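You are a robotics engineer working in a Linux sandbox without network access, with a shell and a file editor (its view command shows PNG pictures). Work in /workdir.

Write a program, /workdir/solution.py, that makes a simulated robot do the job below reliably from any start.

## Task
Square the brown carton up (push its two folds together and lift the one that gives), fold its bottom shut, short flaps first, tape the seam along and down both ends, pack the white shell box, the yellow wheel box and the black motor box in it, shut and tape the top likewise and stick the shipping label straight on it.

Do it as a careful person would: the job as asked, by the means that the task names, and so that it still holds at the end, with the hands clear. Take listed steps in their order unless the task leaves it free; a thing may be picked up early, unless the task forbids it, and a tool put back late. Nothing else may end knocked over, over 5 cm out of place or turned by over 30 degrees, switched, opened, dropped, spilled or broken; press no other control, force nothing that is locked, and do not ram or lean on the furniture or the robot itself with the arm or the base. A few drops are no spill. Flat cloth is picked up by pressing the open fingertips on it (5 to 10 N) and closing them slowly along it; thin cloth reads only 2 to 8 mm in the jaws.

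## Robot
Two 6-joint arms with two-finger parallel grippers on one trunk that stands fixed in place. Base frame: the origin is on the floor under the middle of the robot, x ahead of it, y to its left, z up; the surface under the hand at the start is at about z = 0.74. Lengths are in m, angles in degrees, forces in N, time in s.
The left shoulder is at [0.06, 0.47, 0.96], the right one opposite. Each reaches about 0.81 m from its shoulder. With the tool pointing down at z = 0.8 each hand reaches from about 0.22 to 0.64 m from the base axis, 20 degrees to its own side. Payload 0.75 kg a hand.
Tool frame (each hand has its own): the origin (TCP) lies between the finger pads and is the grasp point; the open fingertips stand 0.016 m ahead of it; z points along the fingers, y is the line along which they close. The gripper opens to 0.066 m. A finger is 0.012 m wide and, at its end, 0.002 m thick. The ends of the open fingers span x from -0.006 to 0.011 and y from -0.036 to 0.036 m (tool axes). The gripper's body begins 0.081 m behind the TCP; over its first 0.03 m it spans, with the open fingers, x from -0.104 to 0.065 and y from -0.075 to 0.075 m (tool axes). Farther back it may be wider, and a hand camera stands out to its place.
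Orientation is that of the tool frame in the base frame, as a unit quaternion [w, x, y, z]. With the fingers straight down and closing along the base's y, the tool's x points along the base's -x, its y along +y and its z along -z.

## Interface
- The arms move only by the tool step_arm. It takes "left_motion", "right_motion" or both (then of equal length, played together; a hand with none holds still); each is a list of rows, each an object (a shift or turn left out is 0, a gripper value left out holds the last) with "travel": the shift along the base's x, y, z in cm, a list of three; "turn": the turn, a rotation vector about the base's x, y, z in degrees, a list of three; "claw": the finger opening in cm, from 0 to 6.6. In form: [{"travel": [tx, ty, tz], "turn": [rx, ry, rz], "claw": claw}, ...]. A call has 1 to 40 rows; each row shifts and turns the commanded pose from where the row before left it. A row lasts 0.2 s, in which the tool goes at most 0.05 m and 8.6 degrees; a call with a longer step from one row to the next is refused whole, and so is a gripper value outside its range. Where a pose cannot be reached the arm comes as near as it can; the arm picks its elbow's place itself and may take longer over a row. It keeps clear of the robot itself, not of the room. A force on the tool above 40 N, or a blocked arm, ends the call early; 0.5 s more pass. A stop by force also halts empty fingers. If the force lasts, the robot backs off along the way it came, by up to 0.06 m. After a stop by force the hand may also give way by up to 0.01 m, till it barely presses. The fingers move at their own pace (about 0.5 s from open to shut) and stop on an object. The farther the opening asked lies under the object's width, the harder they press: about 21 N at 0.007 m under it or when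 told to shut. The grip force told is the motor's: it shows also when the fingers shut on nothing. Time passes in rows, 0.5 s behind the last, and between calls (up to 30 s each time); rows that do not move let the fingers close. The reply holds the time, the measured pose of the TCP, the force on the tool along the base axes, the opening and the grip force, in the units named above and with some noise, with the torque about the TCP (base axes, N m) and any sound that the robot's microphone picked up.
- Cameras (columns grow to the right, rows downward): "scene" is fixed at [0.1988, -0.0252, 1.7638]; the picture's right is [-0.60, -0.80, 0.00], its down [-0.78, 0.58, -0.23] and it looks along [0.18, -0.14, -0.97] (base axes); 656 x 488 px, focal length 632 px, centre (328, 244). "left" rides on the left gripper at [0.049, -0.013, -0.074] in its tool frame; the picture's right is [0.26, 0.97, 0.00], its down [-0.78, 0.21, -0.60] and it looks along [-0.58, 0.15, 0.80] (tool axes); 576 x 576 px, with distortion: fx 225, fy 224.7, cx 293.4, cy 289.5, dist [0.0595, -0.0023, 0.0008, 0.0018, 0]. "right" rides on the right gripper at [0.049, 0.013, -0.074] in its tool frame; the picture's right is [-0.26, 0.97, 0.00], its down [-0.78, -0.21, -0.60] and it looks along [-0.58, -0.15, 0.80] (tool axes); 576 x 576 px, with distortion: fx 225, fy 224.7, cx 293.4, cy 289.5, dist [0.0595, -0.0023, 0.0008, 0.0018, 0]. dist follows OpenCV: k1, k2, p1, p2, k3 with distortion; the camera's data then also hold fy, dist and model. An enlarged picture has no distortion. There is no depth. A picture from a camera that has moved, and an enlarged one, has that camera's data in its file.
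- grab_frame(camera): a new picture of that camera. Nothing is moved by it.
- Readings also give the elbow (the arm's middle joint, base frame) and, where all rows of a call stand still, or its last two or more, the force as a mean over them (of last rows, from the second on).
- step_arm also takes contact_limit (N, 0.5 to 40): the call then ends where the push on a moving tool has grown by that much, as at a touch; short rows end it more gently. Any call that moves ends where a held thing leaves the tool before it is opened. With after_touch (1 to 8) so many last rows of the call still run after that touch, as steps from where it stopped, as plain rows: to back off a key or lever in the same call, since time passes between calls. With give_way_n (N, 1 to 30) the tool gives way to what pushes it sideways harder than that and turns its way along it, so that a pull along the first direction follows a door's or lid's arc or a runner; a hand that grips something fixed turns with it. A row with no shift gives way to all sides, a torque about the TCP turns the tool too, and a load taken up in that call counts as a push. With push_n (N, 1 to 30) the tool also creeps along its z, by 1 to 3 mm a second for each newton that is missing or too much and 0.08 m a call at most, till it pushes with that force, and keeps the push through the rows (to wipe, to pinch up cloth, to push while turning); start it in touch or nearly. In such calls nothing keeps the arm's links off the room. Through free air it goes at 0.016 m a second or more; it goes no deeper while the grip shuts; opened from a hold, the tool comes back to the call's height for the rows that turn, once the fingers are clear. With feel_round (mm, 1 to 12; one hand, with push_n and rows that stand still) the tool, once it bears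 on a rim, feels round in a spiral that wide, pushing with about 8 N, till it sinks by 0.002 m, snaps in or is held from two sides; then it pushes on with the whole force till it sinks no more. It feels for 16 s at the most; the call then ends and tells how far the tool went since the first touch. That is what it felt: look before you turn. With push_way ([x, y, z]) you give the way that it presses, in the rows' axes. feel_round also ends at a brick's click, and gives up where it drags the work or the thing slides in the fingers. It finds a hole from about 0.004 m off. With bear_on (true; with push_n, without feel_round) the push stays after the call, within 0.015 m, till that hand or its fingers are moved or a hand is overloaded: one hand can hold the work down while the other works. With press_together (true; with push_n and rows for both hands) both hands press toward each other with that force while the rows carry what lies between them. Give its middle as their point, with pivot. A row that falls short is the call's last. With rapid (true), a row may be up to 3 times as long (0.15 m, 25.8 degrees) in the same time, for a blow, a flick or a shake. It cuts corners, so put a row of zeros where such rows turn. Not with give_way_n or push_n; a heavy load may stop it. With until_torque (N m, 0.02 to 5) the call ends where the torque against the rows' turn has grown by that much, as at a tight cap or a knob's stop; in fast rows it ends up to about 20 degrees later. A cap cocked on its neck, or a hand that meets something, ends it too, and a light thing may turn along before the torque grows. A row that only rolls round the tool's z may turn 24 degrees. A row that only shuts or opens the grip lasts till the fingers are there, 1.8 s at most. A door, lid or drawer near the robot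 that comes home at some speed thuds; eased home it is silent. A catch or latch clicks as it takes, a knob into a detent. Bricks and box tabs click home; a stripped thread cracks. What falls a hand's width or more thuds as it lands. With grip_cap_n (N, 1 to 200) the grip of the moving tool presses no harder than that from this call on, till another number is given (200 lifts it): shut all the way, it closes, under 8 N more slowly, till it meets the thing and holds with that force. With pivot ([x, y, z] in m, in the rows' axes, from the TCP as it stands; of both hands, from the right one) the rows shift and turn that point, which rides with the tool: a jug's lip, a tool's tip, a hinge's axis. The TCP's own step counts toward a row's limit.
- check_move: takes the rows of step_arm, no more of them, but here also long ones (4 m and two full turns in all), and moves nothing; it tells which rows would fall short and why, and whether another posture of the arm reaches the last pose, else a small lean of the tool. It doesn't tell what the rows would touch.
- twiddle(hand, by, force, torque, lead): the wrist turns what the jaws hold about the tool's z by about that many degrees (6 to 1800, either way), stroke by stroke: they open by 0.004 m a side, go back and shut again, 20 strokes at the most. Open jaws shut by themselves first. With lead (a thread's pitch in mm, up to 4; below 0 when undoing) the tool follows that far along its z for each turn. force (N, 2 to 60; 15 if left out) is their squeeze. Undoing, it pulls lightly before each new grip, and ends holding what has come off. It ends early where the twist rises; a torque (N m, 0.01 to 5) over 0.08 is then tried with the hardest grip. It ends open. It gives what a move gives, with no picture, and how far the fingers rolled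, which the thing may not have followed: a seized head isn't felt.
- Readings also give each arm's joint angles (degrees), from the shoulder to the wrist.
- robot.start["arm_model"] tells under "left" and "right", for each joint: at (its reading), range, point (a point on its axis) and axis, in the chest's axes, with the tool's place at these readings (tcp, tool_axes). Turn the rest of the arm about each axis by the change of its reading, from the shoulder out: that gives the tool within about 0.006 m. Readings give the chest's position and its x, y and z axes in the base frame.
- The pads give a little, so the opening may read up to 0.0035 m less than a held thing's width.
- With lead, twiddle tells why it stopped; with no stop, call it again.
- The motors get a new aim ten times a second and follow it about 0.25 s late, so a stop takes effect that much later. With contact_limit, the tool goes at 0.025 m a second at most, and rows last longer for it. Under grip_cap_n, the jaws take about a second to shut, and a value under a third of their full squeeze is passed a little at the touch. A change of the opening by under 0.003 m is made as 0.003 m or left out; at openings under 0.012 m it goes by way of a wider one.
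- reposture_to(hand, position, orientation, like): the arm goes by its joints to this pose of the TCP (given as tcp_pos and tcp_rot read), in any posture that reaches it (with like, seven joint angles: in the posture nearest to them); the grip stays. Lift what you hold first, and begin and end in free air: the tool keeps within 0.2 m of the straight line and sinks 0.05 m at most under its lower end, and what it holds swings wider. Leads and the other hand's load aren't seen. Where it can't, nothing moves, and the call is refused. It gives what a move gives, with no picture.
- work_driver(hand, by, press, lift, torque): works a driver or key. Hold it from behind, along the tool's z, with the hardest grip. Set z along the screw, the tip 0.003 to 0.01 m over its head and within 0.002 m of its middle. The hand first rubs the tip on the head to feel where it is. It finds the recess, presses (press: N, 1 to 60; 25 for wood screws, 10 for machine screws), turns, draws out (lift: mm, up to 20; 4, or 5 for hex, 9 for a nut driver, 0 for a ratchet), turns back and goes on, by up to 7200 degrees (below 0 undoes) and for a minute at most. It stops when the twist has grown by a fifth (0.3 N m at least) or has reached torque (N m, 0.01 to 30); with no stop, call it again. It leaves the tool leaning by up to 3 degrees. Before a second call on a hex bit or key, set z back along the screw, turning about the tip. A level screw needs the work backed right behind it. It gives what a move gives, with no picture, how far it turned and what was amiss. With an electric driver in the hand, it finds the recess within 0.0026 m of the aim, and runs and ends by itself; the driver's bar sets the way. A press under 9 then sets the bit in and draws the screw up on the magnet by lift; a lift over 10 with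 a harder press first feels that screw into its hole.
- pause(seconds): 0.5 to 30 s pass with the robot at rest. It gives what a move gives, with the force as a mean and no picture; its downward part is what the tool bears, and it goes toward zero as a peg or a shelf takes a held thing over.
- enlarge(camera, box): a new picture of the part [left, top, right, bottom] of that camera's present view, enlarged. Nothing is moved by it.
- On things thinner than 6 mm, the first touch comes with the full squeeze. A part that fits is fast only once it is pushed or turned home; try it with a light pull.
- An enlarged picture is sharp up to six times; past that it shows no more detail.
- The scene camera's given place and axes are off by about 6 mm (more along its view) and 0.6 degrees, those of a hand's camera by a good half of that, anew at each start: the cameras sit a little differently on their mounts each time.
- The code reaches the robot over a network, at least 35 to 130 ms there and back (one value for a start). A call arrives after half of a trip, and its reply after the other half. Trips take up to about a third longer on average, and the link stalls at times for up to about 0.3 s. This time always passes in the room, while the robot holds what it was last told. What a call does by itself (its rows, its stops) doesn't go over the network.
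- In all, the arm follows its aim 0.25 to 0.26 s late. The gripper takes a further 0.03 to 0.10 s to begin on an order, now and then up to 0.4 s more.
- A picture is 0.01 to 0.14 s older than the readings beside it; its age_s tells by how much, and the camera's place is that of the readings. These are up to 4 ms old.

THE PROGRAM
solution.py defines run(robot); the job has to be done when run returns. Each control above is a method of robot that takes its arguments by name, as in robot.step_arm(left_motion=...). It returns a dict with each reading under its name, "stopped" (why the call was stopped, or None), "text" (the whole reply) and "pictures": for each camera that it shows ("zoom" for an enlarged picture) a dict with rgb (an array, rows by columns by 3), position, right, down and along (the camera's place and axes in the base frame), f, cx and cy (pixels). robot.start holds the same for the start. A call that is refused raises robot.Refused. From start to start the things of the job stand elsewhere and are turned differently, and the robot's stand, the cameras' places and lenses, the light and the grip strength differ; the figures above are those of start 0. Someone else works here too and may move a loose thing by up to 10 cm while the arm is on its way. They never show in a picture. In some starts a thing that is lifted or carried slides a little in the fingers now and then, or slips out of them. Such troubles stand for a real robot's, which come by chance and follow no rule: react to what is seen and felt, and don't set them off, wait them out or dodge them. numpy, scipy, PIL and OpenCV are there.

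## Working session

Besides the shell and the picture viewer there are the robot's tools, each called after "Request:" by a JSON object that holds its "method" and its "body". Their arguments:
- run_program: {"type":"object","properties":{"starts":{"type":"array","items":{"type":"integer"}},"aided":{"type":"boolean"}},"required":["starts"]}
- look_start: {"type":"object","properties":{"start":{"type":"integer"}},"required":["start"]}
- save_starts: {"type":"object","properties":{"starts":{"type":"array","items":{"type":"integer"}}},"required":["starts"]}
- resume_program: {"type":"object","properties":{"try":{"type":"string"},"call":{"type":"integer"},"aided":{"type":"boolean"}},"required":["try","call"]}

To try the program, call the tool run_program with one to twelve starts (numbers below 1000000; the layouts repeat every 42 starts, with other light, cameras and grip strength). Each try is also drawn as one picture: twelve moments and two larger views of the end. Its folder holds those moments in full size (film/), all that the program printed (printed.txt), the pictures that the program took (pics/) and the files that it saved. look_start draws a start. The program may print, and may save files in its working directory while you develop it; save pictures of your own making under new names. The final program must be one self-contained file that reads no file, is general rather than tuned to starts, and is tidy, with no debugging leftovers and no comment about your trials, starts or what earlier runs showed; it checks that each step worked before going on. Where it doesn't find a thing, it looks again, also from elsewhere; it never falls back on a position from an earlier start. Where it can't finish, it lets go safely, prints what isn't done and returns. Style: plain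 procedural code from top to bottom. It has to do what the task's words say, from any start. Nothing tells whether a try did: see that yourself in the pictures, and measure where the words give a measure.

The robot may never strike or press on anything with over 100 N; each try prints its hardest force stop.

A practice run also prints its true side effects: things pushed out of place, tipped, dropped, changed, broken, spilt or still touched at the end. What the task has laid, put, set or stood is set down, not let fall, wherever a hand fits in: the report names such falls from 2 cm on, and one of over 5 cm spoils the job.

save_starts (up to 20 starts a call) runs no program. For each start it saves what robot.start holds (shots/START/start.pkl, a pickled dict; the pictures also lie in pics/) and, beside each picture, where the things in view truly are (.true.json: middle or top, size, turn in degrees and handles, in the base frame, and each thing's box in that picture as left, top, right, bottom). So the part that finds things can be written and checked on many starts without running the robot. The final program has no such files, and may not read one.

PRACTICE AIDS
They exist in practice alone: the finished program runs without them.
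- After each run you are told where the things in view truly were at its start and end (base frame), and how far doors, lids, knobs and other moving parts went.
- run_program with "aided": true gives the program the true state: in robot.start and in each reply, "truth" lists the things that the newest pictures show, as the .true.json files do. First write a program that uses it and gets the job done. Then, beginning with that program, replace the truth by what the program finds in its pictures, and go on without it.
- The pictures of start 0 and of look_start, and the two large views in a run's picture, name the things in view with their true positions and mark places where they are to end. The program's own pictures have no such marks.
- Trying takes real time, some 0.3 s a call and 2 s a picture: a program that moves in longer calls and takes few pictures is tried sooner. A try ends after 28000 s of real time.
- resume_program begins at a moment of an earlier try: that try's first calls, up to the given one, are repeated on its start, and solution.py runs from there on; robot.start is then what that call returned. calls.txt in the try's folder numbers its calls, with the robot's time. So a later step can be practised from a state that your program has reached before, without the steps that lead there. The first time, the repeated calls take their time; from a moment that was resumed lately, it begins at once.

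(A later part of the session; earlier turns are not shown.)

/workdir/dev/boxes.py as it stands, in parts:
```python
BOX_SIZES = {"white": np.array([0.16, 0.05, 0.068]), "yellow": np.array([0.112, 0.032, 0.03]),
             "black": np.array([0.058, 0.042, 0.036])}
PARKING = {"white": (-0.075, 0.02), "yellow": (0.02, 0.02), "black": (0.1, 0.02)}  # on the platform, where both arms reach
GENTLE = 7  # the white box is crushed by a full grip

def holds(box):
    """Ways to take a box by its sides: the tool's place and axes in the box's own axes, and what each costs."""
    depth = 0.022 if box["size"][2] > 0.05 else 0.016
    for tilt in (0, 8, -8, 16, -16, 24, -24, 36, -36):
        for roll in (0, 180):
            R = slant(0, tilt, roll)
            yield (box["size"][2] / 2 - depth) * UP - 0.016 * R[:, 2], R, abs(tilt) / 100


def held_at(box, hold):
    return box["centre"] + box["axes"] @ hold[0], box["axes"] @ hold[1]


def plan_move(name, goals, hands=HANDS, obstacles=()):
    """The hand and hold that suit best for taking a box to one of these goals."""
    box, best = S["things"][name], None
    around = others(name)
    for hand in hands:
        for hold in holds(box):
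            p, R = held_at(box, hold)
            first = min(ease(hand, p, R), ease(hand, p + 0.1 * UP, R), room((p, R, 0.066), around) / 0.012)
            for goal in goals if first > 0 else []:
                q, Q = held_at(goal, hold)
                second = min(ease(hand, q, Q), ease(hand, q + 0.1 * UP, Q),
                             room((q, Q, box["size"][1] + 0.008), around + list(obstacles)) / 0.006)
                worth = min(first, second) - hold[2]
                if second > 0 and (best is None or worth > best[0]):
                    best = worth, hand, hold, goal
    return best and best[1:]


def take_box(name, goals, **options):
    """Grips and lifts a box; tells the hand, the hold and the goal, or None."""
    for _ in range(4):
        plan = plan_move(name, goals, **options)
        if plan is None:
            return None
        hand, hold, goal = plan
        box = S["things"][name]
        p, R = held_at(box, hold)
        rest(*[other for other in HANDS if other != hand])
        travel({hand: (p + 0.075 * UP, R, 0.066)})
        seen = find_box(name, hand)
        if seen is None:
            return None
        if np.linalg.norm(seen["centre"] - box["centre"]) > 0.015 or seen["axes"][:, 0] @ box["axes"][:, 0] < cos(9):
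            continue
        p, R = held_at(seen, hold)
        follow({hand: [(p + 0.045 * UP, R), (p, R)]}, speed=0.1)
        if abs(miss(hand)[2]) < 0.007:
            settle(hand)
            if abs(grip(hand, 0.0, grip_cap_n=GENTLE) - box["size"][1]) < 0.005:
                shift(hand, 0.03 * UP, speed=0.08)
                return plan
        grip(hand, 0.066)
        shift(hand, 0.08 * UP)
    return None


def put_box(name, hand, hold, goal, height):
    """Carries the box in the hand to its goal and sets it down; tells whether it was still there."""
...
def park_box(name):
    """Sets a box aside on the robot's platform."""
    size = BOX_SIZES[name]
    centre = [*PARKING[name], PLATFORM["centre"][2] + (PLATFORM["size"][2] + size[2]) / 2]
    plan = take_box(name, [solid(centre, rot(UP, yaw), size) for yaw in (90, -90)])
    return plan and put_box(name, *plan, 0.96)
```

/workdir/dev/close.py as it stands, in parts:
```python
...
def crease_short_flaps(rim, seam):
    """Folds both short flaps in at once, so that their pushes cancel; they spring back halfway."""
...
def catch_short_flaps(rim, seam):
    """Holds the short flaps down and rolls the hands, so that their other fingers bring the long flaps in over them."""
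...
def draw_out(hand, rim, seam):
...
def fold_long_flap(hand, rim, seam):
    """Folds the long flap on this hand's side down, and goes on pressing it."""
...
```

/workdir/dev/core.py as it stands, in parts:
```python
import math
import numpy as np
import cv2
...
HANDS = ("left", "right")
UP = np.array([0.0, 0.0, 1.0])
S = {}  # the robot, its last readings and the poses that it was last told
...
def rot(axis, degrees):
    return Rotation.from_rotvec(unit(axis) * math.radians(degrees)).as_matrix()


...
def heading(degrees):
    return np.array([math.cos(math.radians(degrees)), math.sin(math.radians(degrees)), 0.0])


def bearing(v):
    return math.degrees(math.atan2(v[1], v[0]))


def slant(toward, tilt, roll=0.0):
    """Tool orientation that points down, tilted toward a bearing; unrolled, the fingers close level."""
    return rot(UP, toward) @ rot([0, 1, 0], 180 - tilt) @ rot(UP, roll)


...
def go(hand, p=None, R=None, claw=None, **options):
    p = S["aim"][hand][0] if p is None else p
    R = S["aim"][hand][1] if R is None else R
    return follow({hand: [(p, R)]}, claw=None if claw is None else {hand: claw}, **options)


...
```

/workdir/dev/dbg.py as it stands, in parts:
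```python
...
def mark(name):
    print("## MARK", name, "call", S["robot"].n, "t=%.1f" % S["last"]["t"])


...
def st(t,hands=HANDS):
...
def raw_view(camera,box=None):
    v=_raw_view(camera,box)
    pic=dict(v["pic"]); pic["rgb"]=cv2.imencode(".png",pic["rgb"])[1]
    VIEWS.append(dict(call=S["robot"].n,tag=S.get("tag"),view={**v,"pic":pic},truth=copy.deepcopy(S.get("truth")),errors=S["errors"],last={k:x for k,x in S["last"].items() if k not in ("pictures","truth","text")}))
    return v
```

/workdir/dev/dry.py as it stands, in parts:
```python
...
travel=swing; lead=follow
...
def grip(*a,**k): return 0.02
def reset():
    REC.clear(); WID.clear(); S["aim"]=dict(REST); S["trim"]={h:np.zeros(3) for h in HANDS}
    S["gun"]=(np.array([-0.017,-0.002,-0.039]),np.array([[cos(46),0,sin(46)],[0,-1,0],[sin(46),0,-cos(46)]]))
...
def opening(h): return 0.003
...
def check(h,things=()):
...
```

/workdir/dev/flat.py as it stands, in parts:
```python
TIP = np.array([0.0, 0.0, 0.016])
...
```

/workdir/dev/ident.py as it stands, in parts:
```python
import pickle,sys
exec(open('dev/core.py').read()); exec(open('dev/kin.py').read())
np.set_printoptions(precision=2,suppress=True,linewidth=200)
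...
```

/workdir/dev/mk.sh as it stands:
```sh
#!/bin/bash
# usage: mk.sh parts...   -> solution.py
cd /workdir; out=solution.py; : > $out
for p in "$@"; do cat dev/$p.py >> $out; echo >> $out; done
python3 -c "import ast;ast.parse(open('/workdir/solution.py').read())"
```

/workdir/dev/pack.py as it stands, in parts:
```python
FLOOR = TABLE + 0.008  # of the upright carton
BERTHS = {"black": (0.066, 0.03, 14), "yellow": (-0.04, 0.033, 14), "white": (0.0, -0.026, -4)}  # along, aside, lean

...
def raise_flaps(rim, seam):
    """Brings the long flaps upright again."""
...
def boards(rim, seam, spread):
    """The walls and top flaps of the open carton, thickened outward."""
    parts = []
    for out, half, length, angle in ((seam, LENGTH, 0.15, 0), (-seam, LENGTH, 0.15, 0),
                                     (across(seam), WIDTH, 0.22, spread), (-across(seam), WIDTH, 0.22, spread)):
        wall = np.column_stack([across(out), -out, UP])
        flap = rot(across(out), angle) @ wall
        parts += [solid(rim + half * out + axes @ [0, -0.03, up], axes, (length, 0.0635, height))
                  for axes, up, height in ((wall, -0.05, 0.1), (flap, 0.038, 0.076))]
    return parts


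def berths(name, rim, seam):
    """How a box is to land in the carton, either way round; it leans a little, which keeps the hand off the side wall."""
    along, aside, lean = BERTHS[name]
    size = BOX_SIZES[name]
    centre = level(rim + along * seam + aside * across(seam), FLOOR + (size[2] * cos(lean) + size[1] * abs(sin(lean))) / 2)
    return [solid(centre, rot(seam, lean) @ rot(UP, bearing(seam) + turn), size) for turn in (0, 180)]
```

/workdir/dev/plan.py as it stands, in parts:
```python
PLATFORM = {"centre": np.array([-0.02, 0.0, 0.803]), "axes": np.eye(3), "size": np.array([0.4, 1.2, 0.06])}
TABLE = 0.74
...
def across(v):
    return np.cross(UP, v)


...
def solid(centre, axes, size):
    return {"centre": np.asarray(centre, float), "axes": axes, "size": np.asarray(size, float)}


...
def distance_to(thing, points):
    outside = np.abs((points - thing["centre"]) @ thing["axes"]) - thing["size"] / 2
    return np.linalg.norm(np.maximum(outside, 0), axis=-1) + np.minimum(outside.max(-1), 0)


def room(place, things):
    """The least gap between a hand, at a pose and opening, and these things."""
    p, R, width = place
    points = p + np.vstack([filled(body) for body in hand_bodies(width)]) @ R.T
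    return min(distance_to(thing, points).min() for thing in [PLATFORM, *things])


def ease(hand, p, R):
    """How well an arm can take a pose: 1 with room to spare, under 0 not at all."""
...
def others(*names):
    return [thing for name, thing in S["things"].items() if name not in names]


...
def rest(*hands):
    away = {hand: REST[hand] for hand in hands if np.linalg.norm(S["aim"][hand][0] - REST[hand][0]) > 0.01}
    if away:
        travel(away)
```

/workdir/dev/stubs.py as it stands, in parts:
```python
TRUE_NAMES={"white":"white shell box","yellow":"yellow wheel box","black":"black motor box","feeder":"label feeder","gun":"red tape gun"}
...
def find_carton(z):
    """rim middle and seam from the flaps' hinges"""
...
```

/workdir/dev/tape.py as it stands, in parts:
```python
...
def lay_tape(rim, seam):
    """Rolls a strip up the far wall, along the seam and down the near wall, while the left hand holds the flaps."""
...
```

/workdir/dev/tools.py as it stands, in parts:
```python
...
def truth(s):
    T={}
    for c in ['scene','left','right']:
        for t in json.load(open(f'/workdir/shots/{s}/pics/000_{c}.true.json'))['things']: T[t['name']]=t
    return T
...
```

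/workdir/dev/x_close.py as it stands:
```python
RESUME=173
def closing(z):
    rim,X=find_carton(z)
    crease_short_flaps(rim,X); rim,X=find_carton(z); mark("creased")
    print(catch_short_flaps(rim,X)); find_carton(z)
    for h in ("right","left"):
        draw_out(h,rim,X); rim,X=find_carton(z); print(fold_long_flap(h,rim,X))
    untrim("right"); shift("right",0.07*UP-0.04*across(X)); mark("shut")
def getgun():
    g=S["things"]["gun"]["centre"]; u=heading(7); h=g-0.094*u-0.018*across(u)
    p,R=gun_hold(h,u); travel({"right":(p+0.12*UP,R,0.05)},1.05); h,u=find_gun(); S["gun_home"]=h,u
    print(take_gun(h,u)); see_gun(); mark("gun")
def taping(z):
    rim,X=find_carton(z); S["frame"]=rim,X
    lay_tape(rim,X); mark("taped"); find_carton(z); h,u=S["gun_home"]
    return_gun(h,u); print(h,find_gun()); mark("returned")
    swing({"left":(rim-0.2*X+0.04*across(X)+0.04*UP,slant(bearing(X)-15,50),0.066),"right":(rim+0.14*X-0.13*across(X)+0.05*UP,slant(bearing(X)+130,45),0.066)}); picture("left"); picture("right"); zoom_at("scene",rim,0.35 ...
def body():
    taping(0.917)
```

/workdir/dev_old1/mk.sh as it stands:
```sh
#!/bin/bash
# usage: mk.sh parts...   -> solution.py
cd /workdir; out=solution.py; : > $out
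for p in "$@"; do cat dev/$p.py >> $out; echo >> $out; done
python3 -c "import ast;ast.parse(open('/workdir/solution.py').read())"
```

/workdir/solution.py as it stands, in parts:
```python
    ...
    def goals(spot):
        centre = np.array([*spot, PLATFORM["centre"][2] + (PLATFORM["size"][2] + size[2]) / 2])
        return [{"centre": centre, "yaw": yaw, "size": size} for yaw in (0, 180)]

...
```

```bash
cd /workdir; python3 - <<'E'
s=open('dev/pack.py').read()
s=s.replace('"black": (0.066, 0.03, 14), "yellow": (-0.04, 0.033, 14)','"black": (0.057, 0.03, 14), "yellow": (-0.043, 0.033, 14)')
open('dev/pack.py','w').write(s)
s=open('dev/plan.py').read()
s=s.replace('''    return min(distance_to(thing, points).min() for thing in [PLATFORM, *things])''','''    return min(points[:, 2].min() - TABLE, *(distance_to(thing, points).min() for thing in [PLATFORM, *things]))''')
open('dev/plan.py','w').write(s)
s=open('dev/boxes.py').read()
s=s.replace('(-0.075, 0.02)','(-0.075, 0.0)').replace('(0.02, 0.02)','(0.02, 0.0)').replace('(0.1, 0.02)','(0.1, 0.0)')
i=s.index('def holds');j=s.index('def take_box')
s=s[:i]+'''def holds(box):
    """Ways to take a box by its sides, the plainest first: what each costs, and the tool's place and axes in the box's axes."""
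    length, _, height = box["size"]
    depth, off_centre = (0.022, 0.015) if height > 0.05 else (0.016, length / 2 - 0.018)
    found = []
    for tilt, lean, along, roll in itertools.product((0, 8, -8, 16, -16, 24, -24, 35, -35, 46, -46), (0, 10, -10, 18, -18),
                                                     (0, off_centre, -off_centre), (0, 180)):
        R = rot([1, 0, 0], lean) @ slant(0, tilt, roll)
        found.append((abs(tilt) / 100 + abs(lean) / 30 + 0.3 * (along != 0), [along, 0, height / 2 - depth] - R @ TIP, R))
    return sorted(found, key=lambda hold: hold[0])


def held_at(box, hold):
    return box["centre"] + box["axes"] @ hold[1], box["axes"] @ hold[2]


def jaws_for(box, spare):
    return min(box["size"][1] + spare, 0.066)


def plan_move(name, goals, hands=HANDS, obstacles=()):
    """The hand and hold that suit best for taking a box to one of these goals."""
    box, around = S["things"][name], others(name)
    best, most = None, -9.0

    def worth(hand, where, hold, spare, things, gap):
        p, R = held_at(where, hold)
        easy = min(ease(hand, p, R), ease(hand, p + 0.07 * UP, R))
        return easy if easy < 0 else min(easy, room((p, R, jaws_for(box, spare)), things) / gap)

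    for hold, hand in itertools.product(holds(box), hands):
        if most >= 1 - hold[0]:
            break
        first = worth(hand, box, hold, 0.024, around, 0.01)
        for goal in goals if first > max(0, most + hold[0]) else []:
            both_ends = min(first, worth(hand, goal, hold, 0.012, around + list(obstacles), 0.006))
            if both_ends > max(0, most + hold[0]):
                best, most = (hand, hold, goal), both_ends - hold[0]
    return best


'''+s[j:]
s=s.replace('travel({hand: (p + 0.075 * UP, R, 0.066)})','travel({hand: (p + 0.07 * UP, R, jaws_for(box, 0.024))})')
open('dev/boxes.py','w').write(s)
s=open('dev/core.py').read()
s=s.replace('import math\n','import itertools\nimport math\n',1)
open('dev/core.py','w').write(s)
E
cat > /tmp/pk2.py <<'E'
exec(open('/workdir/dev/dry.py').read().split('if __name__')[0])
import sys; sys.path.insert(0,'/workdir/dev')
from tools import truth
NAMES={"white":"white shell box","yellow":"yellow wheel box","black":"black motor box"}
def parked(name,yaw=90):
    size=BOX_SIZES[name]; return solid([*PARKING[name],0.833+size[2]/2],rot(UP,yaw),size)
def tell(plan,name):
    if plan is None: return "NONE"
    hand,hold,goal=plan; box=S["things"][name]
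    a=held_at(box,hold); b=held_at(goal,hold)
    return "%s c%.2f lean%.0f off%.0f r%.0f e%.1f/%.1f"%(hand[0],hold[0],math.degrees(math.asin(abs(hold[2][2,1]))),1000*(hold[1]+hold[2]@TIP)[0],1000*room((*a,jaws_for(box,0.024)),others(name)),ease(hand,*a),ease(hand,*b))
def layout(s):
    T=truth(s)
    if s+42<60: T={**truth(s+42),**T}
    S["things"]={n:solid(T[m]["centre"],rot(UP,T[m]["yaw"]),BOX_SIZES[n]) for n,m in NAMES.items() if m in T}
    if "label feeder" in T:
        f=T["label feeder"]; A=rot(UP,f["yaw"]); S["things"]["feeder"]=solid(f["centre"],A,[0.12,0.118,0.075]); S["things"]["label"]=solid(f["centre"]+A@[0,-0.042,0.038],A,[0.06,0.09,0.02])
for x,y,b in [(0.362,-0.138,-44.6),(0.39,-0.13,-42),(0.37,-0.165,-42),(0.37,-0.13,-52),(0.37,-0.13,-36)]:
    rim=np.array([x,y,0.841]); X=heading(b); S["things"]={n:parked(n) for n in NAMES}; out=[]
    for n in ("black","yellow","white"):
        plan=plan_move(n,berths(n,rim,X),["right"],boards(rim,X,51)); out.append(tell(plan,n))
        if plan:
            pl=held_at(plan[2],plan[1]); out.append("R%.4f"%room((*pl,BOX_SIZES[n][1]+0.012),boards(rim,X,51))); S["things"][n]=plan[2]
    print(out)
for s in range(42):
    layout(s)
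    out=[]; todo=[n for n in NAMES if n in S["things"]]; miss_=3-len(todo); cost=0
    while todo:
        for n in todo:
            plan=plan_move(n,[parked(n,90),parked(n,-90)])
            if plan: break
        out.append(n[0]+":"+tell(plan,n)); todo.remove(n); S["things"][n]=parked(n); cost=max(cost,plan[1][0] if plan else 9)
    if cost>=0.3 or miss_ or min(float(v) for o in out for v in o.split(" e")[-1].split("/"))<0.5: print(s,[o for o in out if "c0.00" not in o],miss_)
E
time python3 /tmp/pk2.py
```

```text
['r c0.16 lean0 off0 r18 e1.0/1.0', 'R0.0059', 'r c0.08 lean0 off0 r13 e1.0/1.0', 'R0.0069', 'r c0.00 lean0 off0 r46 e1.0/1.0', 'R0.0046']
['r c0.16 lean0 off0 r18 e1.0/1.0', 'R0.0059', 'r c0.08 lean0 off0 r13 e1.0/1.0', 'R0.0069', 'r c0.00 lean0 off0 r46 e1.0/1.0', 'R0.0046']
['r c0.16 lean0 off0 r18 e1.0/1.0', 'R0.0059', 'r c0.08 lean0 off0 r13 e1.0/1.0', 'R0.0069', 'r c0.00 lean0 off0 r46 e1.0/1.0', 'R0.0046']
['r c0.16 lean0 off0 r18 e1.0/1.0', 'R0.0059', 'r c0.08 lean0 off0 r13 e1.0/1.0', 'R0.0069', 'r c0.00 lean0 off0 r46 e1.0/1.0', 'R0.0046']
['r c0.16 lean0 off0 r18 e1.0/1.0', 'R0.0059', 'r c0.08 lean0 off0 r13 e1.0/1.0', 'R0.0069', 'r c0.00 lean0 off0 r46 e1.0/1.0', 'R0.0046']
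3 ['y:l c0.38 lean0 off38 r7 e1.0/1.0'] 0
4 ['y:l c0.30 lean0 off38 r14 e1.0/1.0'] 0
8 ['y:l c0.46 lean0 off-38 r12 e1.0/1.0'] 0
10 ['w:l c0.16 lean0 off0 r44 e1.0/1.0', 'b:r c0.76 lean18 off0 r7 e0.7/1.0'] 0
12 ['y:l c0.30 lean0 off-38 r10 e1.0/1.0'] 0
16 ['w:r c0.49 lean10 off0 r26 e1.0/1.0', 'b:l c0.16 lean0 off0 r18 e1.0/1.0'] 0
18 ['w:r c0.57 lean10 off0 r34 e1.0/1.0'] 0
20 ['b:l c0.60 lean18 off0 r9 e0.9/1.0'] 0
21 ['y:l c0.54 lean0 off38 r11 e1.0/0.9', 'b:l c0.54 lean0 off11 r10 e1.0/1.0'] 0
22 ['w:l c0.08 lean0 off0 r43 e1.0/1.0', 'y:l c0.33 lean10 off0 r9 e1.0/1.0'] 0
23 ['w:l c0.84 lean18 off0 r32 e0.8/1.0'] 0
27 ['b:l c0.60 lean18 off0 r9 e1.0/1.0'] 0
29 ['w:l c0.46 lean0 off0 r22 e0.4/0.3'] 0
30 ['w:l c0.08 lean0 off0 r24 e1.0/1.0', 'y:l c0.30 lean0 off38 r14 e1.0/1.0'] 0
33 ['y:r c0.49 lean10 off0 r6 e1.0/1.0'] 0
35 ['w:l c0.35 lean0 off0 r26 e0.8/0.7'] 0
37 ['b:l c0.24 lean0 off0 r17 e0.2/1.0'] 0
39 ['b:l c0.54 lean0 off11 r17 e1.0/1.0'] 0
real	0m8.337s
user	0m8.401s
sys	0m0.101s
```

```bash
cd /workdir; cat > dev/x.py <<'E'
RESUME=263
FLAPS_SHOWN=[]
def boxes_in(rim,X):
    for cam in ("scene","left"):
        raw_view(cam)
        for n in ("black","yellow","white"):
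            if any(t["name"]==TRUE_NAMES[n] for t in S["truth"]):
                t=T(TRUE_NAMES[n]); d=t["centre"]-rim
                if abs(d@across(X))<0.1 and abs(d@X)<0.12: print("     ",cam,n,"%.3f %.3f z %.3f yaw %.0f tilt"%(d@X,d@across(X),t["centre"][2],(t["yaw"]-bearing(X)+90)%180-90),t.get("tilt"))
def body():
    rest(*HANDS)
    for n in ("white","black","yellow"): print(n,park_box(n))
    rest("left"); mark("parked")
    for n in ("black","yellow","white"):
        rim,X=find_carton(0.841)
        plan=take_box(n,berths(n,rim,X),hands=["right"],obstacles=boards(rim,X,51)); 
        print(n,plan[1][0],put_box(n,*plan,1.0)); st(n); rest("right"); mark(n); rim,X=find_carton(0.841); boxes_in(rim,X)
    raise_flaps(rim,X); mark("raised"); rim,X=find_carton(0.841)
E
bash dev/mk.sh core kin plan close cal boxes flat tape flip pack dbg gundbg stubs x; sed -n '/^def put_box/,/^def park/p' dev/boxes.py
```

```text
def put_box(name, hand, hold, goal, height):
    """Carries the box in the hand to its goal and sets it down; tells whether it was still there."""
    p, R = held_at(goal, hold)
    width = goal["size"][1]
    travel({hand: (p + 0.025 * UP, R)}, height)
    there = opening(hand) > width - 0.008
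    if there:
        go(hand, p - 0.003 * UP, speed=0.06)
        S["things"][name] = goal
    grip(hand, min(width + 0.012, 0.066), grip_cap_n=200)
    shift(hand, 0.06 * UP, speed=0.1)
    return there


def park_box(name):
```

```bash
cd /workdir; python3 - <<'E'
s=open('dev/boxes.py').read()
s=s.replace('''    travel({hand: (p + 0.025 * UP, R)}, height)
    there = opening(hand) > width - 0.008
    if there:
        go(hand, p - 0.003 * UP, speed=0.06)''','''    travel({hand: (p + 0.06 * UP, R)}, height)
    there = opening(hand) > width - 0.008
    if there:
        go(hand, p - 0.002 * UP, speed=0.07)''')
s=s.replace('''    grip(hand, min(width + 0.012, 0.066), grip_cap_n=200)''','''    grip(hand, jaws_for(goal, 0.014), grip_cap_n=200)''')
open('dev/boxes.py','w').write(s)
E
bash dev/mk.sh core kin plan close cal boxes flat tape flip pack dbg gundbg stubs x
```

```text
(no output)
```

Request:
{"method": "resume_program", "body": {"try": "090_start2", "call": 263, "aided": true}}

```text
start 2: the program ran to its end; ended at 680 s after 123 calls; force stops 0; side effects: none; picture: runs/091_start2/film.png
truly, at the start (base frame, m): brown carton middle [0.361, -0.221, 0.742], turned -95.0 degrees; white shell box middle [0.459, -0.053, 0.774], turned -176.0 degrees; brown carton inside top [0.317, -0.217, 0.818], turned -95.0 degrees; yellow wheel box middle [0.319, -0.005, 0.755], turned -122.0 degrees; black motor box middle [0.43, 0.104, 0.758], turned 174.0 degrees; shipping label middle [0.535, 0.117, 0.815], turned -91.0 degrees; brown carton back top flap middle [0.435, -0.379, 0.751], turned to 0.0 degrees (shut 90.0, open 0.0); brown carton back wall middle [0.347, -0.37, 0.751], turned to 178.0 degrees (shut 90.0, open 0.0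); brown carton back bottom flap middle [0.259, -0.362, 0.751], turned to 0.0 degrees (shut 90.0, open 0.0); brown carton front top flap middle [0.45, -0.23, 0.742], turned to 0.0 degrees (shut 90.0, open 0.0); brown carton left top flap middle [0.449, -0.194, 0.748], turned to 0.0 degrees (shut 90.0, open 0.0); red tape gun middle [0.439, -0.599, 0.769], turned 7.0 degrees; brown carton left wall middle [0.365, -0.186, 0.748], turned to 2.0 degrees (shut 90.0, open 0.0); brown carton left bottom flap middle [0.28, -0.178, 0.748], turned to 0.0 degrees (shut 90.0, open 0.0); label feeder middle [0.573, 0.116, 0.777], turned -91.0 degrees; brown carton front bottom flap middle [0.273, -0.213, 0.742], turned to 0.0 degrees (shut 90.0, open 0.0)
truly, at the end (base frame, m): brown carton middle [0.418, -0.085, 0.792], turned -45.0 degrees; white shell box middle [0.333, -0.143, 0.781], turned -45.0 degrees; yellow wheel box middle [0.352, -0.084, 0.762], turned 136.0 degrees; shipping label middle [0.535, 0.117, 0.815], turned -91.0 degrees; brown carton back top flap middle [0.306, -0.194, 0.881], turned to -3.5 degrees (shut 90.0, open 0.0); brown carton front top flap middle [0.42, -0.082, 0.881], turned to -5.5 degrees (shut 90.0, open 0.0); brown carton left top flap middle [0.283, -0.059, 0.877], turned to -1.4 degrees (shut 90.0, open 0.0); brown carton right top flap middle [0.442, -0.217, 0.877], turned to 0.0 degrees (shut 90.0, open 0.0); brown carton back wall middle [0.307, -0.192, 0.792], turned to 89.3 degrees (shut 90.0, open 0.0); brown carton left wall middle [0.283, -0.059, 0.792], turned to 90.7 degrees (shut 90.0, open 0.0); brown carton back bottom flap middle [0.334, -0.165, 0.742], turned to 90.0 degrees (shut 90.0, open 0.0); brown carton right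 wall middle [0.442, -0.218, 0.792], turned to 90.7 degrees (shut 90.0, open 0.0); brown carton front bottom flap middle [0.391, -0.112, 0.742], turned to 90.1 degrees (shut 90.0, open 0.0); brown carton left bottom flap middle [0.31, -0.087, 0.746], turned to 89.8 degrees (shut 90.0, open 0.0); brown carton right bottom flap middle [0.415, -0.19, 0.746], turned to 89.8 degrees (shut 90.0, open 0.0); label feeder middle [0.573, 0.116, 0.777], turned -91.0 degrees
truly, parts that move: brown carton back top flap turns from 90 (shut) to 0 (open) degrees: 0 at the start, -102.6 to 16.6 on the way, -3.5 at the end; brown carton back wall turns from 90 (shut) to 0 (open) degrees: 178 at the start, 89.3 to 178 on the way, 89.3 at the end; brown carton back bottom flap turns from 90 (shut) to 0 (open) degrees: 0 at the start, 0 to 90 on the way, 90 at the end; brown carton front top flap turns from 90 (shut) to 0 (open) degrees: 0 at the start, -101.5 to 14.5 on the way, -5.5 at the end; brown carton left top flap turns from 90 (shut) to 0 (open) degrees: 0 at the start, -1.6 to 0 on the way, -1.4 at the end; brown carton left wall turns from 90 (shut) to 0 (open) degrees: 2 at the start, 2 to 90.7 on the way, 90.7 at the end; brown carton left bottom flap turns from 90 (shut) to 0 (open) degrees: 0 at the start, 0 to 89.9 on the way, 89.8 at the end; brown carton front bottom flap turns from 90 (shut) to 0 (open) degrees: 0 at the start, 0 to 90.2 on the way, 90.1 at the end
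restored 090 call 264
white True
black True
yellow True
## MARK parked call 312 t=565.2
   carton 0.361 -0.134 z=0.840 brg -44.6 b=-51 l=-0 r=0 th [90.7] spread 0.0040
black 0.16 True
black     l e=[ 0 -1  2] F=[ 2 -1  0] r e=[ 1  0 -5] F=[ 1  1 -4] | c=0.416,-0.080,0.792 y=-45 t=90
## MARK black call 328 t=595.5
   carton 0.361 -0.133 z=0.841 brg -44.6 b=-51 r=0 th [90.7] spread 0.0040
      scene black 0.049 0.028 z 0.765 yaw 1 tilt 0
      left black 0.049 0.028 z 0.765 yaw 1 tilt 0
   carton 0.361 -0.133 z=0.841 brg -44.6 b=-51 r=0 th [90.7] spread 0.0040
yellow 0.08 True
yellow    l e=[ 0 -1  3] F=[0 0 0] r e=[ 1 -2 -6] F=[ 0  0 -4] | c=0.416,-0.080,0.792 y=-45 t=90
## MARK yellow call 348 t=627.6
   carton 0.361 -0.133 z=0.841 brg -44.6 b=-51 r=0 th [90.7] spread 0.0040
      scene black 0.049 0.028 z 0.765 yaw 1 tilt 0
      scene yellow -0.045 0.031 z 0.762 yaw 1 tilt 0
      left black 0.049 0.028 z 0.765 yaw 1 tilt 0
      left yellow -0.045 0.031 z 0.762 yaw 1 tilt 0
   carton 0.361 -0.133 z=0.841 brg -44.6 b=-51 r=0 th [90.7] spread 0.0040
white 0.0 True
white     l e=[-1 -1  3] F=[0 0 1] r e=[-3  2 -6] F=[ 0  0 -3] | c=0.416,-0.081,0.792 y=-45 t=90
## MARK white call 375 t=667.9
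   carton 0.361 -0.134 z=0.840 brg -44.6 b=-51 l=-2 r=0 th [90.7] spread 0.0040
      scene black 0.049 0.028 z 0.765 yaw 1 tilt 0
      scene yellow -0.045 0.030 z 0.762 yaw 1 tilt 0
      scene white -0.017 -0.025 z 0.781 yaw -0 tilt 0
      left black 0.049 0.028 z 0.765 yaw 1 tilt 0
      left yellow -0.045 0.030 z 0.762 yaw 1 tilt 0
      left white -0.017 -0.025 z 0.781 yaw -0 tilt 0
## MARK raised call 385 t=680.2
   carton 0.357 -0.138 z=0.841 brg -45.0 b=-4 f=-6 l=-1 r=0 th [90.7, 90.7] spread 0.0040
## END call 386
```

```bash
cd /workdir
sed -i 's/((seam, LENGTH, 0.15, 0), (-seam, LENGTH, 0.15, 0),/((seam, LENGTH, 0.15, -3), (-seam, LENGTH, 0.15, -3),/' dev/pack.py; cat dev/tape.py dev/gundbg.py; cat > /tmp/tc.py <<'E'
exec(open('/workdir/dev/dry.py').read().split('if __name__')[0])
def parked(name,yaw=90):
    size=BOX_SIZES[name]; return solid([*PARKING[name],0.833+size[2]/2],rot(UP,yaw),size)
P=[parked(n) for n in PARKING]
for z,th in ((0.917,P),(0.841,[])):
  for x,y,b in [(0.357,-0.138,-45),(0.37,-0.13,-42),(0.385,-0.13,-45)]:
    rim=np.array([x,y,z]); X=heading(b); print(z,x,y,b)
    for name,f in (("crease",lambda:crease_short_flaps(rim,X)),("catch",lambda:catch_short_flaps(rim,X)),("long",lambda:[(draw_out(h,rim,X),fold_long_flap(h,rim,X)) for h in ("right","left")]),("tape",lambda:lay_tape(rim,X))):
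        reset(); f(); print("   ",name,check("left",th),"|",check("right",th))
E
python3 /tmp/tc.py; python3 /tmp/pk2.py | head -1
```

```text
ROLLER = np.array([0.2354, -0.033, 0.0])  # from the handle's middle, in the gun's axes: along, left and up as it lies
GUN_WEIGHT = 4.5 * UP, np.array([0.115, 0.015, 0.0])


def gun_hold(handle, along):
    """Where the right hand grips the lying gun, turned a little where its wrist would be at its end."""
    p = level(handle + 0.048 * along, TABLE + 0.023)
    toward = max(bearing(along), bearing(p - SHOULDER["right"]) + 11.5)
    return p, slant(toward + 180, 0)


def gun_arc(p, R, angles):
    """Poses in which the handle is raised while the head stays on the table."""
    return [(p + 0.195 * (sin(angle) * UP + (1 - cos(angle)) * R[:, 0]), R) for angle in angles]


def gun_turning(p, R):
    return level(p + 0.06 * R[:, 0], 1.08)


def take_gun(handle, along):
    """Lifts the gun with a light grip, so that it swings down in the jaws till its butt bears on the hand."""
    p, R = gun_hold(handle, along)
    reach("right", p + 0.05 * UP, R)
    go("right", p, speed=0.08)
    if abs(grip("right", 0.0, grip_cap_n=12) - 0.0235) > 0.005:
        grip("right", 0.05, grip_cap_n=200)
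        shift("right", 0.1 * UP)
        return False
    way = gun_arc(p, R, (15, 30, 42, 50, 60))
    follow({"right": way + [lifted(way[-1], 0.04 * UP)]}, speed=0.08)
    if grip("right", 0.0, grip_cap_n=200) < 0.018:
        return False
    go("right", gun_turning(p, R))
    swing({"right": (gun_turning(p, R), rot(UP, 180) @ R)})
    return True


def return_gun(handle, along):
    p, R = gun_hold(handle, along)
    way = gun_arc(p + 0.002 * UP, R, (60, 50, 42, 30, 15, 0))
    untrim("right")
    swing({"right": (gun_turning(p, R), rot(UP, 180) @ R)})
    swing({"right": (gun_turning(p, R), R)})
    follow({"right": [lifted(way[0], 0.04 * UP), way[0], way[1]]}, speed=0.1)
    grip("right", 0.0, grip_cap_n=12)
    follow({"right": way[2:]}, speed=0.06)
    grip("right", 0.045, grip_cap_n=200)
    shift("right", 0.1 * UP)


def roller_place(rim, seam):
    """Where the gun's roller is: along the seam, beside it and above it."""
    p, R = pose("right")
    handle, axes = S["gun"]
    return (p + R @ (handle + axes @ ROLLER) - rim) @ np.column_stack([seam, across(seam), UP])


def rolling(rim, seam, x, height, pitch, push=(0, 0), aside=0.0):
    """The pose to aim at, so that the roller stands at a place and pushes along the seam and upward."""
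    handle, axes = S["gun"]
    side, roller = across(seam), handle + axes @ ROLLER
    head = -sin(pitch) * seam - cos(pitch) * UP
    R = np.column_stack([head, np.cross(head, side), -side]) @ axes.T
    return exerting("right", rim + x * seam + aside * side + height * UP - R @ roller, R,
                    (GUN_WEIGHT[0], handle + axes @ GUN_WEIGHT[1]), (push[0] * seam + push[1] * UP, roller))


def lay_tape(rim, seam):
    """Rolls a strip up the far wall, along the seam and down the near wall, while the left hand holds the flaps."""
    side = across(seam)

    def roll(*stages):
        stopped = follow({"right": [rolling(rim, seam, *stage) for stage in stages]}, speed=0.06)
        gl("%.0f,%.0f" % (1000 * stages[-1][0], 1000 * stages[-1][1]))
        return stopped

    def flattest(x, height, *pitches):
        return next((pitch for pitch in pitches if ease("right", *rolling(rim, seam, x, height, pitch)) > 0.5), pitches[-1])

    def steer():
        see_gun()
        S["trim"]["right"] = S["trim"]["right"] - 0.7 * side * roller_place(rim, seam)[1]

    swing({"right": rolling(rim, seam, 0.17, 0.0, 20, aside=-0.05)})
    see_gun()
    untrim("right")
    far, near = flattest(0.14, -0.02, 42, 38, 34, 30), flattest(-0.135, -0.02, -62, -58, -54, -50)
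    go("right", *rolling(rim, seam, 0.142, -0.05, far))
    steer()
    roll((0.128, -0.05, far), (0.125, -0.05, far, (-3, 0)), (0.125, -0.05, far, (-6, 0)))
    roll((0.125, -0.006, far, (-6, 0)))
    wall = roller_place(rim, seam)[0]
    for height in (0.008, 0.015, 0.022, 0.029):
        roll((0.123, height, far, (-6, 0)))
        if roller_place(rim, seam)[0] < wall - 0.008:
            break
    roll((0.108, 0.02, far - 5, (-3, 0)))
    roll((0.098, 0.02, 25, (-2, -1)))
    roll((0.092, 0.017, 10, (-1, -3)))
    roll((0.088, 0.014, 0, (0, -7)))
    roll((0.084, 0.014, -10, (0, -12)))
    for x in (0.065, 0.045):
        steer()
        roll((x, 0.014, -10, (0, -12)))
    untrim("left")
    follow({"left": [lifted(S["aim"]["left"], 0.025 * UP), lifted(S["aim"]["left"], 0.04 * UP + 0.07 * side + 0.02 * seam)]})
    for x, pitch in ((0.01, -12), (-0.03, -12), (-0.07, -12), (-0.097, -25)):
        steer()
        roll((x, 0.014, pitch, (0, -12)))
    R = slant(bearing(seam) - 50, 58)
    tip = rim + 0.015 * seam + 0.054 * side + 0.002 * UP
    follow({"left": [(*pushing("left", tip + 0.03 * UP + 0.04 * side, R, 0 * UP), 0.004),
                     pushing("left", tip + 0.02 * UP, R, 0 * UP), pushing("left", tip, R, 0 * UP), pushing("left", tip, R, -13 * UP)]})
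    steer()
    roll((-0.106, 0.014, -32, (0, -8)), (-0.114, 0.013, -35, (0, -7)))
    for x, height in ((-0.121, 0.008), (-0.125, 0.001), (-0.127, -0.006), (-0.129, -0.012)):
        steer()
        if roller_place(rim, seam)[2] < -0.003:
            break
        roll((x, height, -40, (0, -4)))
    for stage in ((-0.127, -0.011, near), (-0.125, -0.011, near, (2, 0))):
        roll(stage)
        for _ in range(2):
            _, aside, height = roller_place(rim, seam)
            if abs(height + 0.011) > 0.003:
                S["trim"]["right"] = S["trim"]["right"] - 0.8 * UP * (height + 0.011) - 0.7 * side * aside
                roll(stage)
    roll((-0.125, -0.012, near, (4, 0)), (-0.125, -0.014, near, (6, 0)))
    for height in (-0.03, -0.052):
        S["trim"]["right"] = S["trim"]["right"] - 0.7 * side * (roller_place(rim, seam)[1] - 0.003)
        roll((-0.125, height, near, (6, 0)))
    mark("down")
    see_gun()
    untrim("right")
    roll((-0.14, -0.055, near + 7), (-0.16, -0.05, -30), (-0.18, -0.03, -20))
    roll((-0.18, 0.07, -20))
    roll((-0.1, 0.1, 0, (0, 0), -0.12))
    untrim("left")
    follow({"left": [pushing("left", tip + 0.06 * UP + 0.03 * side, R, 0 * UP)]})
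def find_gun():
    t=look_for("red tape gun",("right","scene"))
    t=t or T("red tape gun"); return np.array(t["handles"][0]),heading(t["yaw"])
def gun_truth():
    """handle and axes u, v, w in the tool's frame from the truth (assumes v along the closing direction)"""
    t=T("red tape gun"); p,R=pose("right")
    c=np.array(t["centre"]); h=np.array(t["handles"][0])
    d=unit(c-h); w=unit(np.cross(d,-R[:,1]))
    u=rot(w,-10.7)@d; v=np.cross(w,u)
    return R.T@(h-p), R.T@np.column_stack([u,v,w])
def gun_listed(cams=("right","scene","left")):
    for cam in cams:
        raw_view(cam)
        if any(t["name"]=="red tape gun" for t in S["truth"]): return True
def see_gun():
    S["tag"]="gun"
    if gun_listed(): S["gun"]=gun_truth()
    else: print("gun not seen")
    S["tag"]=None
def gl(tag):
    if not any(t["name"]=="red tape gun" for t in S["truth"]): print(tag,"gun not listed"); return
    rim,X=S["frame"]; p,R=pose("right"); h,G=gun_truth(); u=G[:,0]; L=np.column_stack([X,across(X),UP]); c=T("brown carton")
    print("%-8s"%tag,"roll",((p+R@(h+G@ROLLER)-rim)@L*1000).round().astype(int),"est",(roller_place(rim,X)*1000).round().astype(int),"pry %.1f piv %.1f"%(math.degrees(math.asin(u[1])),math.degrees(math.asin(u[2]))),
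      "F",(force("right")@L).round().astype(int),"ease %.1f"%ease("right",p,R))
0.917 0.357 -0.138 -45
    crease   50span@10 j  1 room 0.115@9 |   56span@0 j  1 room 0.159@9
    catch   24bend@4 j  2 room 0.119@12 |   37j5  @0 j  2 room 0.172@5
    long   32bend@0 j 19 room 0.132@11 |   48j5  @1 j  8 room 0.168@11
    tape   46j2  @4 j 21 room 0.129@5 |   38span@38 j  9 room 0.083@35
0.917 0.37 -0.13 -42
    crease   48span@10 j  1 room 0.119@9 |   35span@0 j  2 room 0.159@9
    catch   27bend@5 j  2 room 0.122@12 |   30j5  @0 j  2 room 0.172@5
    long   36bend@0 j 18 room 0.136@1 |   40j5  @1 j  9 room 0.177@11
    tape   49j2  @4 j 20 room 0.130@5 |   43span@38 j  8 room 0.079@35
0.917 0.385 -0.13 -45
    crease   47span@10 j  1 room 0.130@9 |   31span@0 j  2 room 0.159@9
    catch   20bend@4 j  2 room 0.135@12 |   32j5  @0 j  2 room 0.172@5
    long   29bend@0 j 18 room 0.147@1 |   42j5  @1 j  9 room 0.177@11
    tape   32span@5 j 24 room 0.128@5 |   30span@38 j 10 room 0.087@35
0.841 0.357 -0.138 -45
    crease   51j2  @8 j  1 room 0.057@9 |   78j2  @8 j  1 room 0.083@9
    catch   14bend@3 j  3 room 0.062@12 |   56j5  @0 j  2 room 0.096@5
    long   19bend@0 j 19 room 0.071@1 |   45bend@10 j  7 room 0.101@11
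    tape   32j2  @4 j 25 room 0.055@5 |   39j2  @34 j  8 room 0.030@35
0.841 0.37 -0.13 -42
    crease   50j2  @8 j  1 room 0.065@9 |   65span@0 j  1 room 0.083@9
    catch   18bend@3 j  3 room 0.067@12 |   49j5  @0 j  2 room 0.096@5
    long   23bend@0 j 18 room 0.076@2 |   51bend@10 j  8 room 0.101@11
    tape   35j2  @4 j 26 room 0.055@5 |   44j2  @34 j  7 room 0.030@35
0.841 0.385 -0.13 -45
    crease   50j2  @8 j  1 room 0.082@9 |   60span@0 j  1 room 0.083@9
    catch    8bend@0 j  3 room 0.084@12 |   51j5  @0 j  2 room 0.096@5
    long   14bend@0 j 20 room 0.088@2 |   49bend@10 j  8 room 0.101@11
    tape   26j2  @4 j 25 room 0.054@5 |   37j2  @34 j  8 room 0.030@35
['r c0.16 lean0 off0 r18 e1.0/1.0', 'R0.0042', 'r c0.08 lean0 off0 r13 e1.0/1.0', 'R0.0060', 'r c0.41 lean10 off0 r39 e1.0/1.0', 'R0.0137']
```

```bash
cd /workdir; sed -i 's/"white": (0.0, -0.026, -4)/"white": (0.0, -0.023, -8)/' dev/pack.py; python3 /tmp/pk2.py | head -1; sed 's/^RESUME=173/RESUME=385/; /^def body/,$d' dev/x_close.py > dev/drv.py; sed -i '/^RESUME/d' dev/drv.py; cat > dev/x.py <<'E'
RESUME=385
def body():
    closing(0.841); getgun(); taping(0.841)
E
bash dev/mk.sh core kin plan close cal boxes flat tape flip pack dbg gundbg stubs drv x
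```

```text
['r c0.16 lean0 off0 r18 e1.0/1.0', 'R0.0042', 'r c0.08 lean0 off0 r13 e1.0/1.0', 'R0.0060', 'r c0.08 lean0 off0 r45 e1.0/1.0', 'R0.0112']
```

Request:
{"method": "resume_program", "body": {"try": "091_start2", "call": 385, "aided": true}}

```text
start 2: the program ran to its end; ended at 868 s after 129 calls; force stops 0; side effects: none; picture: runs/092_start2/film.png
truly, at the start (base frame, m): brown carton middle [0.361, -0.221, 0.742], turned -95.0 degrees; white shell box middle [0.459, -0.053, 0.774], turned -176.0 degrees; brown carton inside top [0.317, -0.217, 0.818], turned -95.0 degrees; yellow wheel box middle [0.319, -0.005, 0.755], turned -122.0 degrees; black motor box middle [0.43, 0.104, 0.758], turned 174.0 degrees; shipping label middle [0.535, 0.117, 0.815], turned -91.0 degrees; brown carton back top flap middle [0.435, -0.379, 0.751], turned to 0.0 degrees (shut 90.0, open 0.0); brown carton back wall middle [0.347, -0.37, 0.751], turned to 178.0 degrees (shut 90.0, open 0.0); brown carton back bottom flap middle [0.259, -0.362, 0.751], turned to 0.0 degrees (shut 90.0, open 0.0); brown carton front top flap middle [0.45, -0.23, 0.742], turned to 0.0 degrees (shut 90.0, open 0.0); brown carton left top flap middle [0.449, -0.194, 0.748], turned to 0.0 degrees (shut 90.0, open 0.0); red tape gun middle [0.439, -0.599, 0.769], turned 7.0 degrees; brown carton left wall middle [0.365, -0.186, 0.748], turned to 2.0 degrees (shut 90.0, open 0.0); brown carton left bottom flap middle [0.28, -0.178, 0.748], turned to 0.0 degrees (shut 90.0, open 0.0); label feeder middle [0.573, 0.116, 0.777], turned -91.0 degrees; brown carton front bottom flap middle [0.273, -0.213, 0.742], turned to 0.0 degrees (shut 90.0, open 0.0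)
truly, at the end (base frame, m): brown carton middle [0.414, -0.072, 0.792], turned -43.0 degrees; shipping label middle [0.535, 0.117, 0.815], turned -91.0 degrees; brown carton left wall middle [0.279, -0.052, 0.792], turned to 90.7 degrees (shut 90.0, open 0.0); brown carton left top flap middle [0.307, -0.078, 0.839], turned to 90.0 degrees (shut 90.0, open 0.0); brown carton right top flap middle [0.415, -0.177, 0.839], turned to 90.0 degrees (shut 90.0, open 0.0); brown carton right wall middle [0.443, -0.204, 0.792], turned to 90.7 degrees (shut 90.0, open 0.0); brown carton back top flap middle [0.334, -0.155, 0.843], turned to 90.1 degrees (shut 90.0, open 0.0); brown carton back wall middle [0.308, -0.183, 0.792], turned to 89.3 degrees (shut 90.0, open 0.0); brown carton front top flap middle [0.388, -0.1, 0.843], turned to 90.3 degrees (shut 90.0, open 0.0); brown carton back bottom flap middle [0.334, -0.155, 0.742], turned to 90.0 degrees (shut 90.0, open 0.0); red tape gun middle [0.448, -0.592, 0.769], turned 6.0 degrees; carton leaflet middle [0.709, -0.191, 0.873], turned -75.0 degrees; label feeder middle [0.573, 0.116, 0.777], turned -91.0 degrees; red tote middle [0.425, 0.37, 0.754], turned -90.0 degrees
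truly, parts that move: brown carton back top flap turns from 90 (shut) to 0 (open) degrees: 0 at the start, -51.4 to 90.4 on the way, 90.1 at the end; brown carton back wall turns from 90 (shut) to 0 (open) degrees: 178 at the start, 89.3 to 178 on the way, 89.3 at the end; brown carton back bottom flap turns from 90 (shut) to 0 (open) degrees: 0 at the start, 0 to 90 on the way, 90 at the end; brown carton front top flap turns from 90 (shut) to 0 (open) degrees: 0 at the start, -51.1 to 90.3 on the way, 90.3 at the end; brown carton left top flap turns from 90 (shut) to 0 (open) degrees: 0 at the start, -1.6 to 107.8 on the way, 90 at the end; brown carton left wall turns from 90 (shut) to 0 (open) degrees: 2 at the start, 2 to 90.7 on the way, 90.7 at the end; brown carton left bottom flap turns from 90 (shut) to 0 (open) degrees: 0 at the start, 0 to 89.9 on the way, 89.7 at the end; brown carton front bottom flap turns from 90 (shut) to 0 (open) degrees: 0 at the start, 0 to 90.2 on the way, 90 at the end
 44.8 F [ 1  1 -8] ease 1.0
108,20   roll [104   1  18] est [98  3 24] pry -4.4 piv 44.8 F [ 7  6 -5] ease 1.0
98,20    roll [97  1 18] est [91  2 20] pry -4.1 piv 45.3 F [ 6  7 -2] ease 1.0
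92,17    roll [91  2 18] est [89  0 15] pry -2.6 piv 46.1 F [ 4  8 -1] ease 1.0
  !! call 463 heard: rip
88,14    roll [88  0 17] est [93  0 12] pry -0.9 piv 46.0 F [3 7 4] ease 1.0
84,14    roll [83 -4 14] est [88 -5 10] pry -0.9 piv 46.3 F [2 7 8] ease 1.0
65,14    roll [74 -1 15] est [74  1 14] pry -0.9 piv 45.8 F [ 2 -6  7] ease 1.0
  !! call 468 heard: rip
45,14    roll [55  2 15] est [54  1 14] pry -1.1 piv 45.0 F [ 1  5 12] ease 1.0
  !! call 471 heard: rip
10,14    roll [17  0 15] est [18  2 14] pry -0.8 piv 44.2 F [ 1 -4  9] ease 1.0
  !! call 473 heard: rip
-30,14   roll [-23   2  15] est [-22   3  14] pry -0.6 piv 44.0 F [ 4 -5  7] ease 1.0
  !! call 475 heard: rip
-70,14   roll [-65   3  15] est [-62   3  15] pry -0.1 piv 44.1 F [ 2 -2  9] ease 1.0
  !! call 477 heard: rip
-97,14   roll [-85  -3  15] est [-95  -3  10] pry -3.4 piv 44.7 F [ 4 -3  5] ease 1.0
  !! call 480 heard: rip
-114,13  roll [-132   -2   -3] est [-121   -3    2] pry 0.2 piv 45.0 F [ 6 -5 -5] ease 1.0
-121,8   roll [-127    3    2] est [-127    2    1] pry -0.2 piv 45.1 F [ 6 -5 -5] ease 1.0
-125,1   roll [-130    1   -7] est [-129    0   -5] pry 0.2 piv 44.8 F [ 0  0 -2] ease 1.0
-127,-11 roll [-128    6   -6] est [-126    5   -7] pry 0.6 piv 45.2 F [ 8 -5 -4] ease 1.0
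-127,-11 roll [-127    2   -9] est [-125    2   -9] pry 0.8 piv 45.0 F [-6  5 -5] ease 1.0
-125,-11 roll [-127   -6  -15] est [-121   -1  -11] pry 2.7 piv 43.5 F [-9  5 -7] ease 1.0
-125,-14 roll [-127  -11  -17] est [-115    0   -7] pry 5.1 piv 41.4 F [-2  0 -2] ease 1.0
-125,-30 roll [-128  -10  -34] est [-114    3  -21] pry 5.9 piv 40.9 F [-4  0 -2] ease 1.0
-125,-52 roll [-127  -11  -54] est [-114    3  -44] pry 5.3 piv 40.6 F [-4  0 -2] ease 1.0
## MARK down call 491 t=821.3
-180,-30 roll [-181    2  -37] est [-177    3  -34] pry 5.8 piv 39.7 F [-5  5 -6] ease 1.0
-180,70  roll [-180    4   64] est [-177    3   66] pry 5.5 piv 40.5 F [ 0  1 -9] ease 1.0
  !! call 495 heard: snap
-100,100 roll [-102 -115   94] est [ -98 -116   98] pry 5.9 piv 39.8 F [-3  4  0] ease 1.0
## MARK taped call 496 t=832.0
   carton 0.356 -0.128 z=0.841 brg -43.0 b=90 f=90 l=90 r=90 th [90.7] spread 0.0040
[ 0.348 -0.62   0.769] (array([ 0.352, -0.619,  0.769]), array([0.995, 0.105, 0.   ]))
## MARK returned call 508 t=857.5
## END call 514
```

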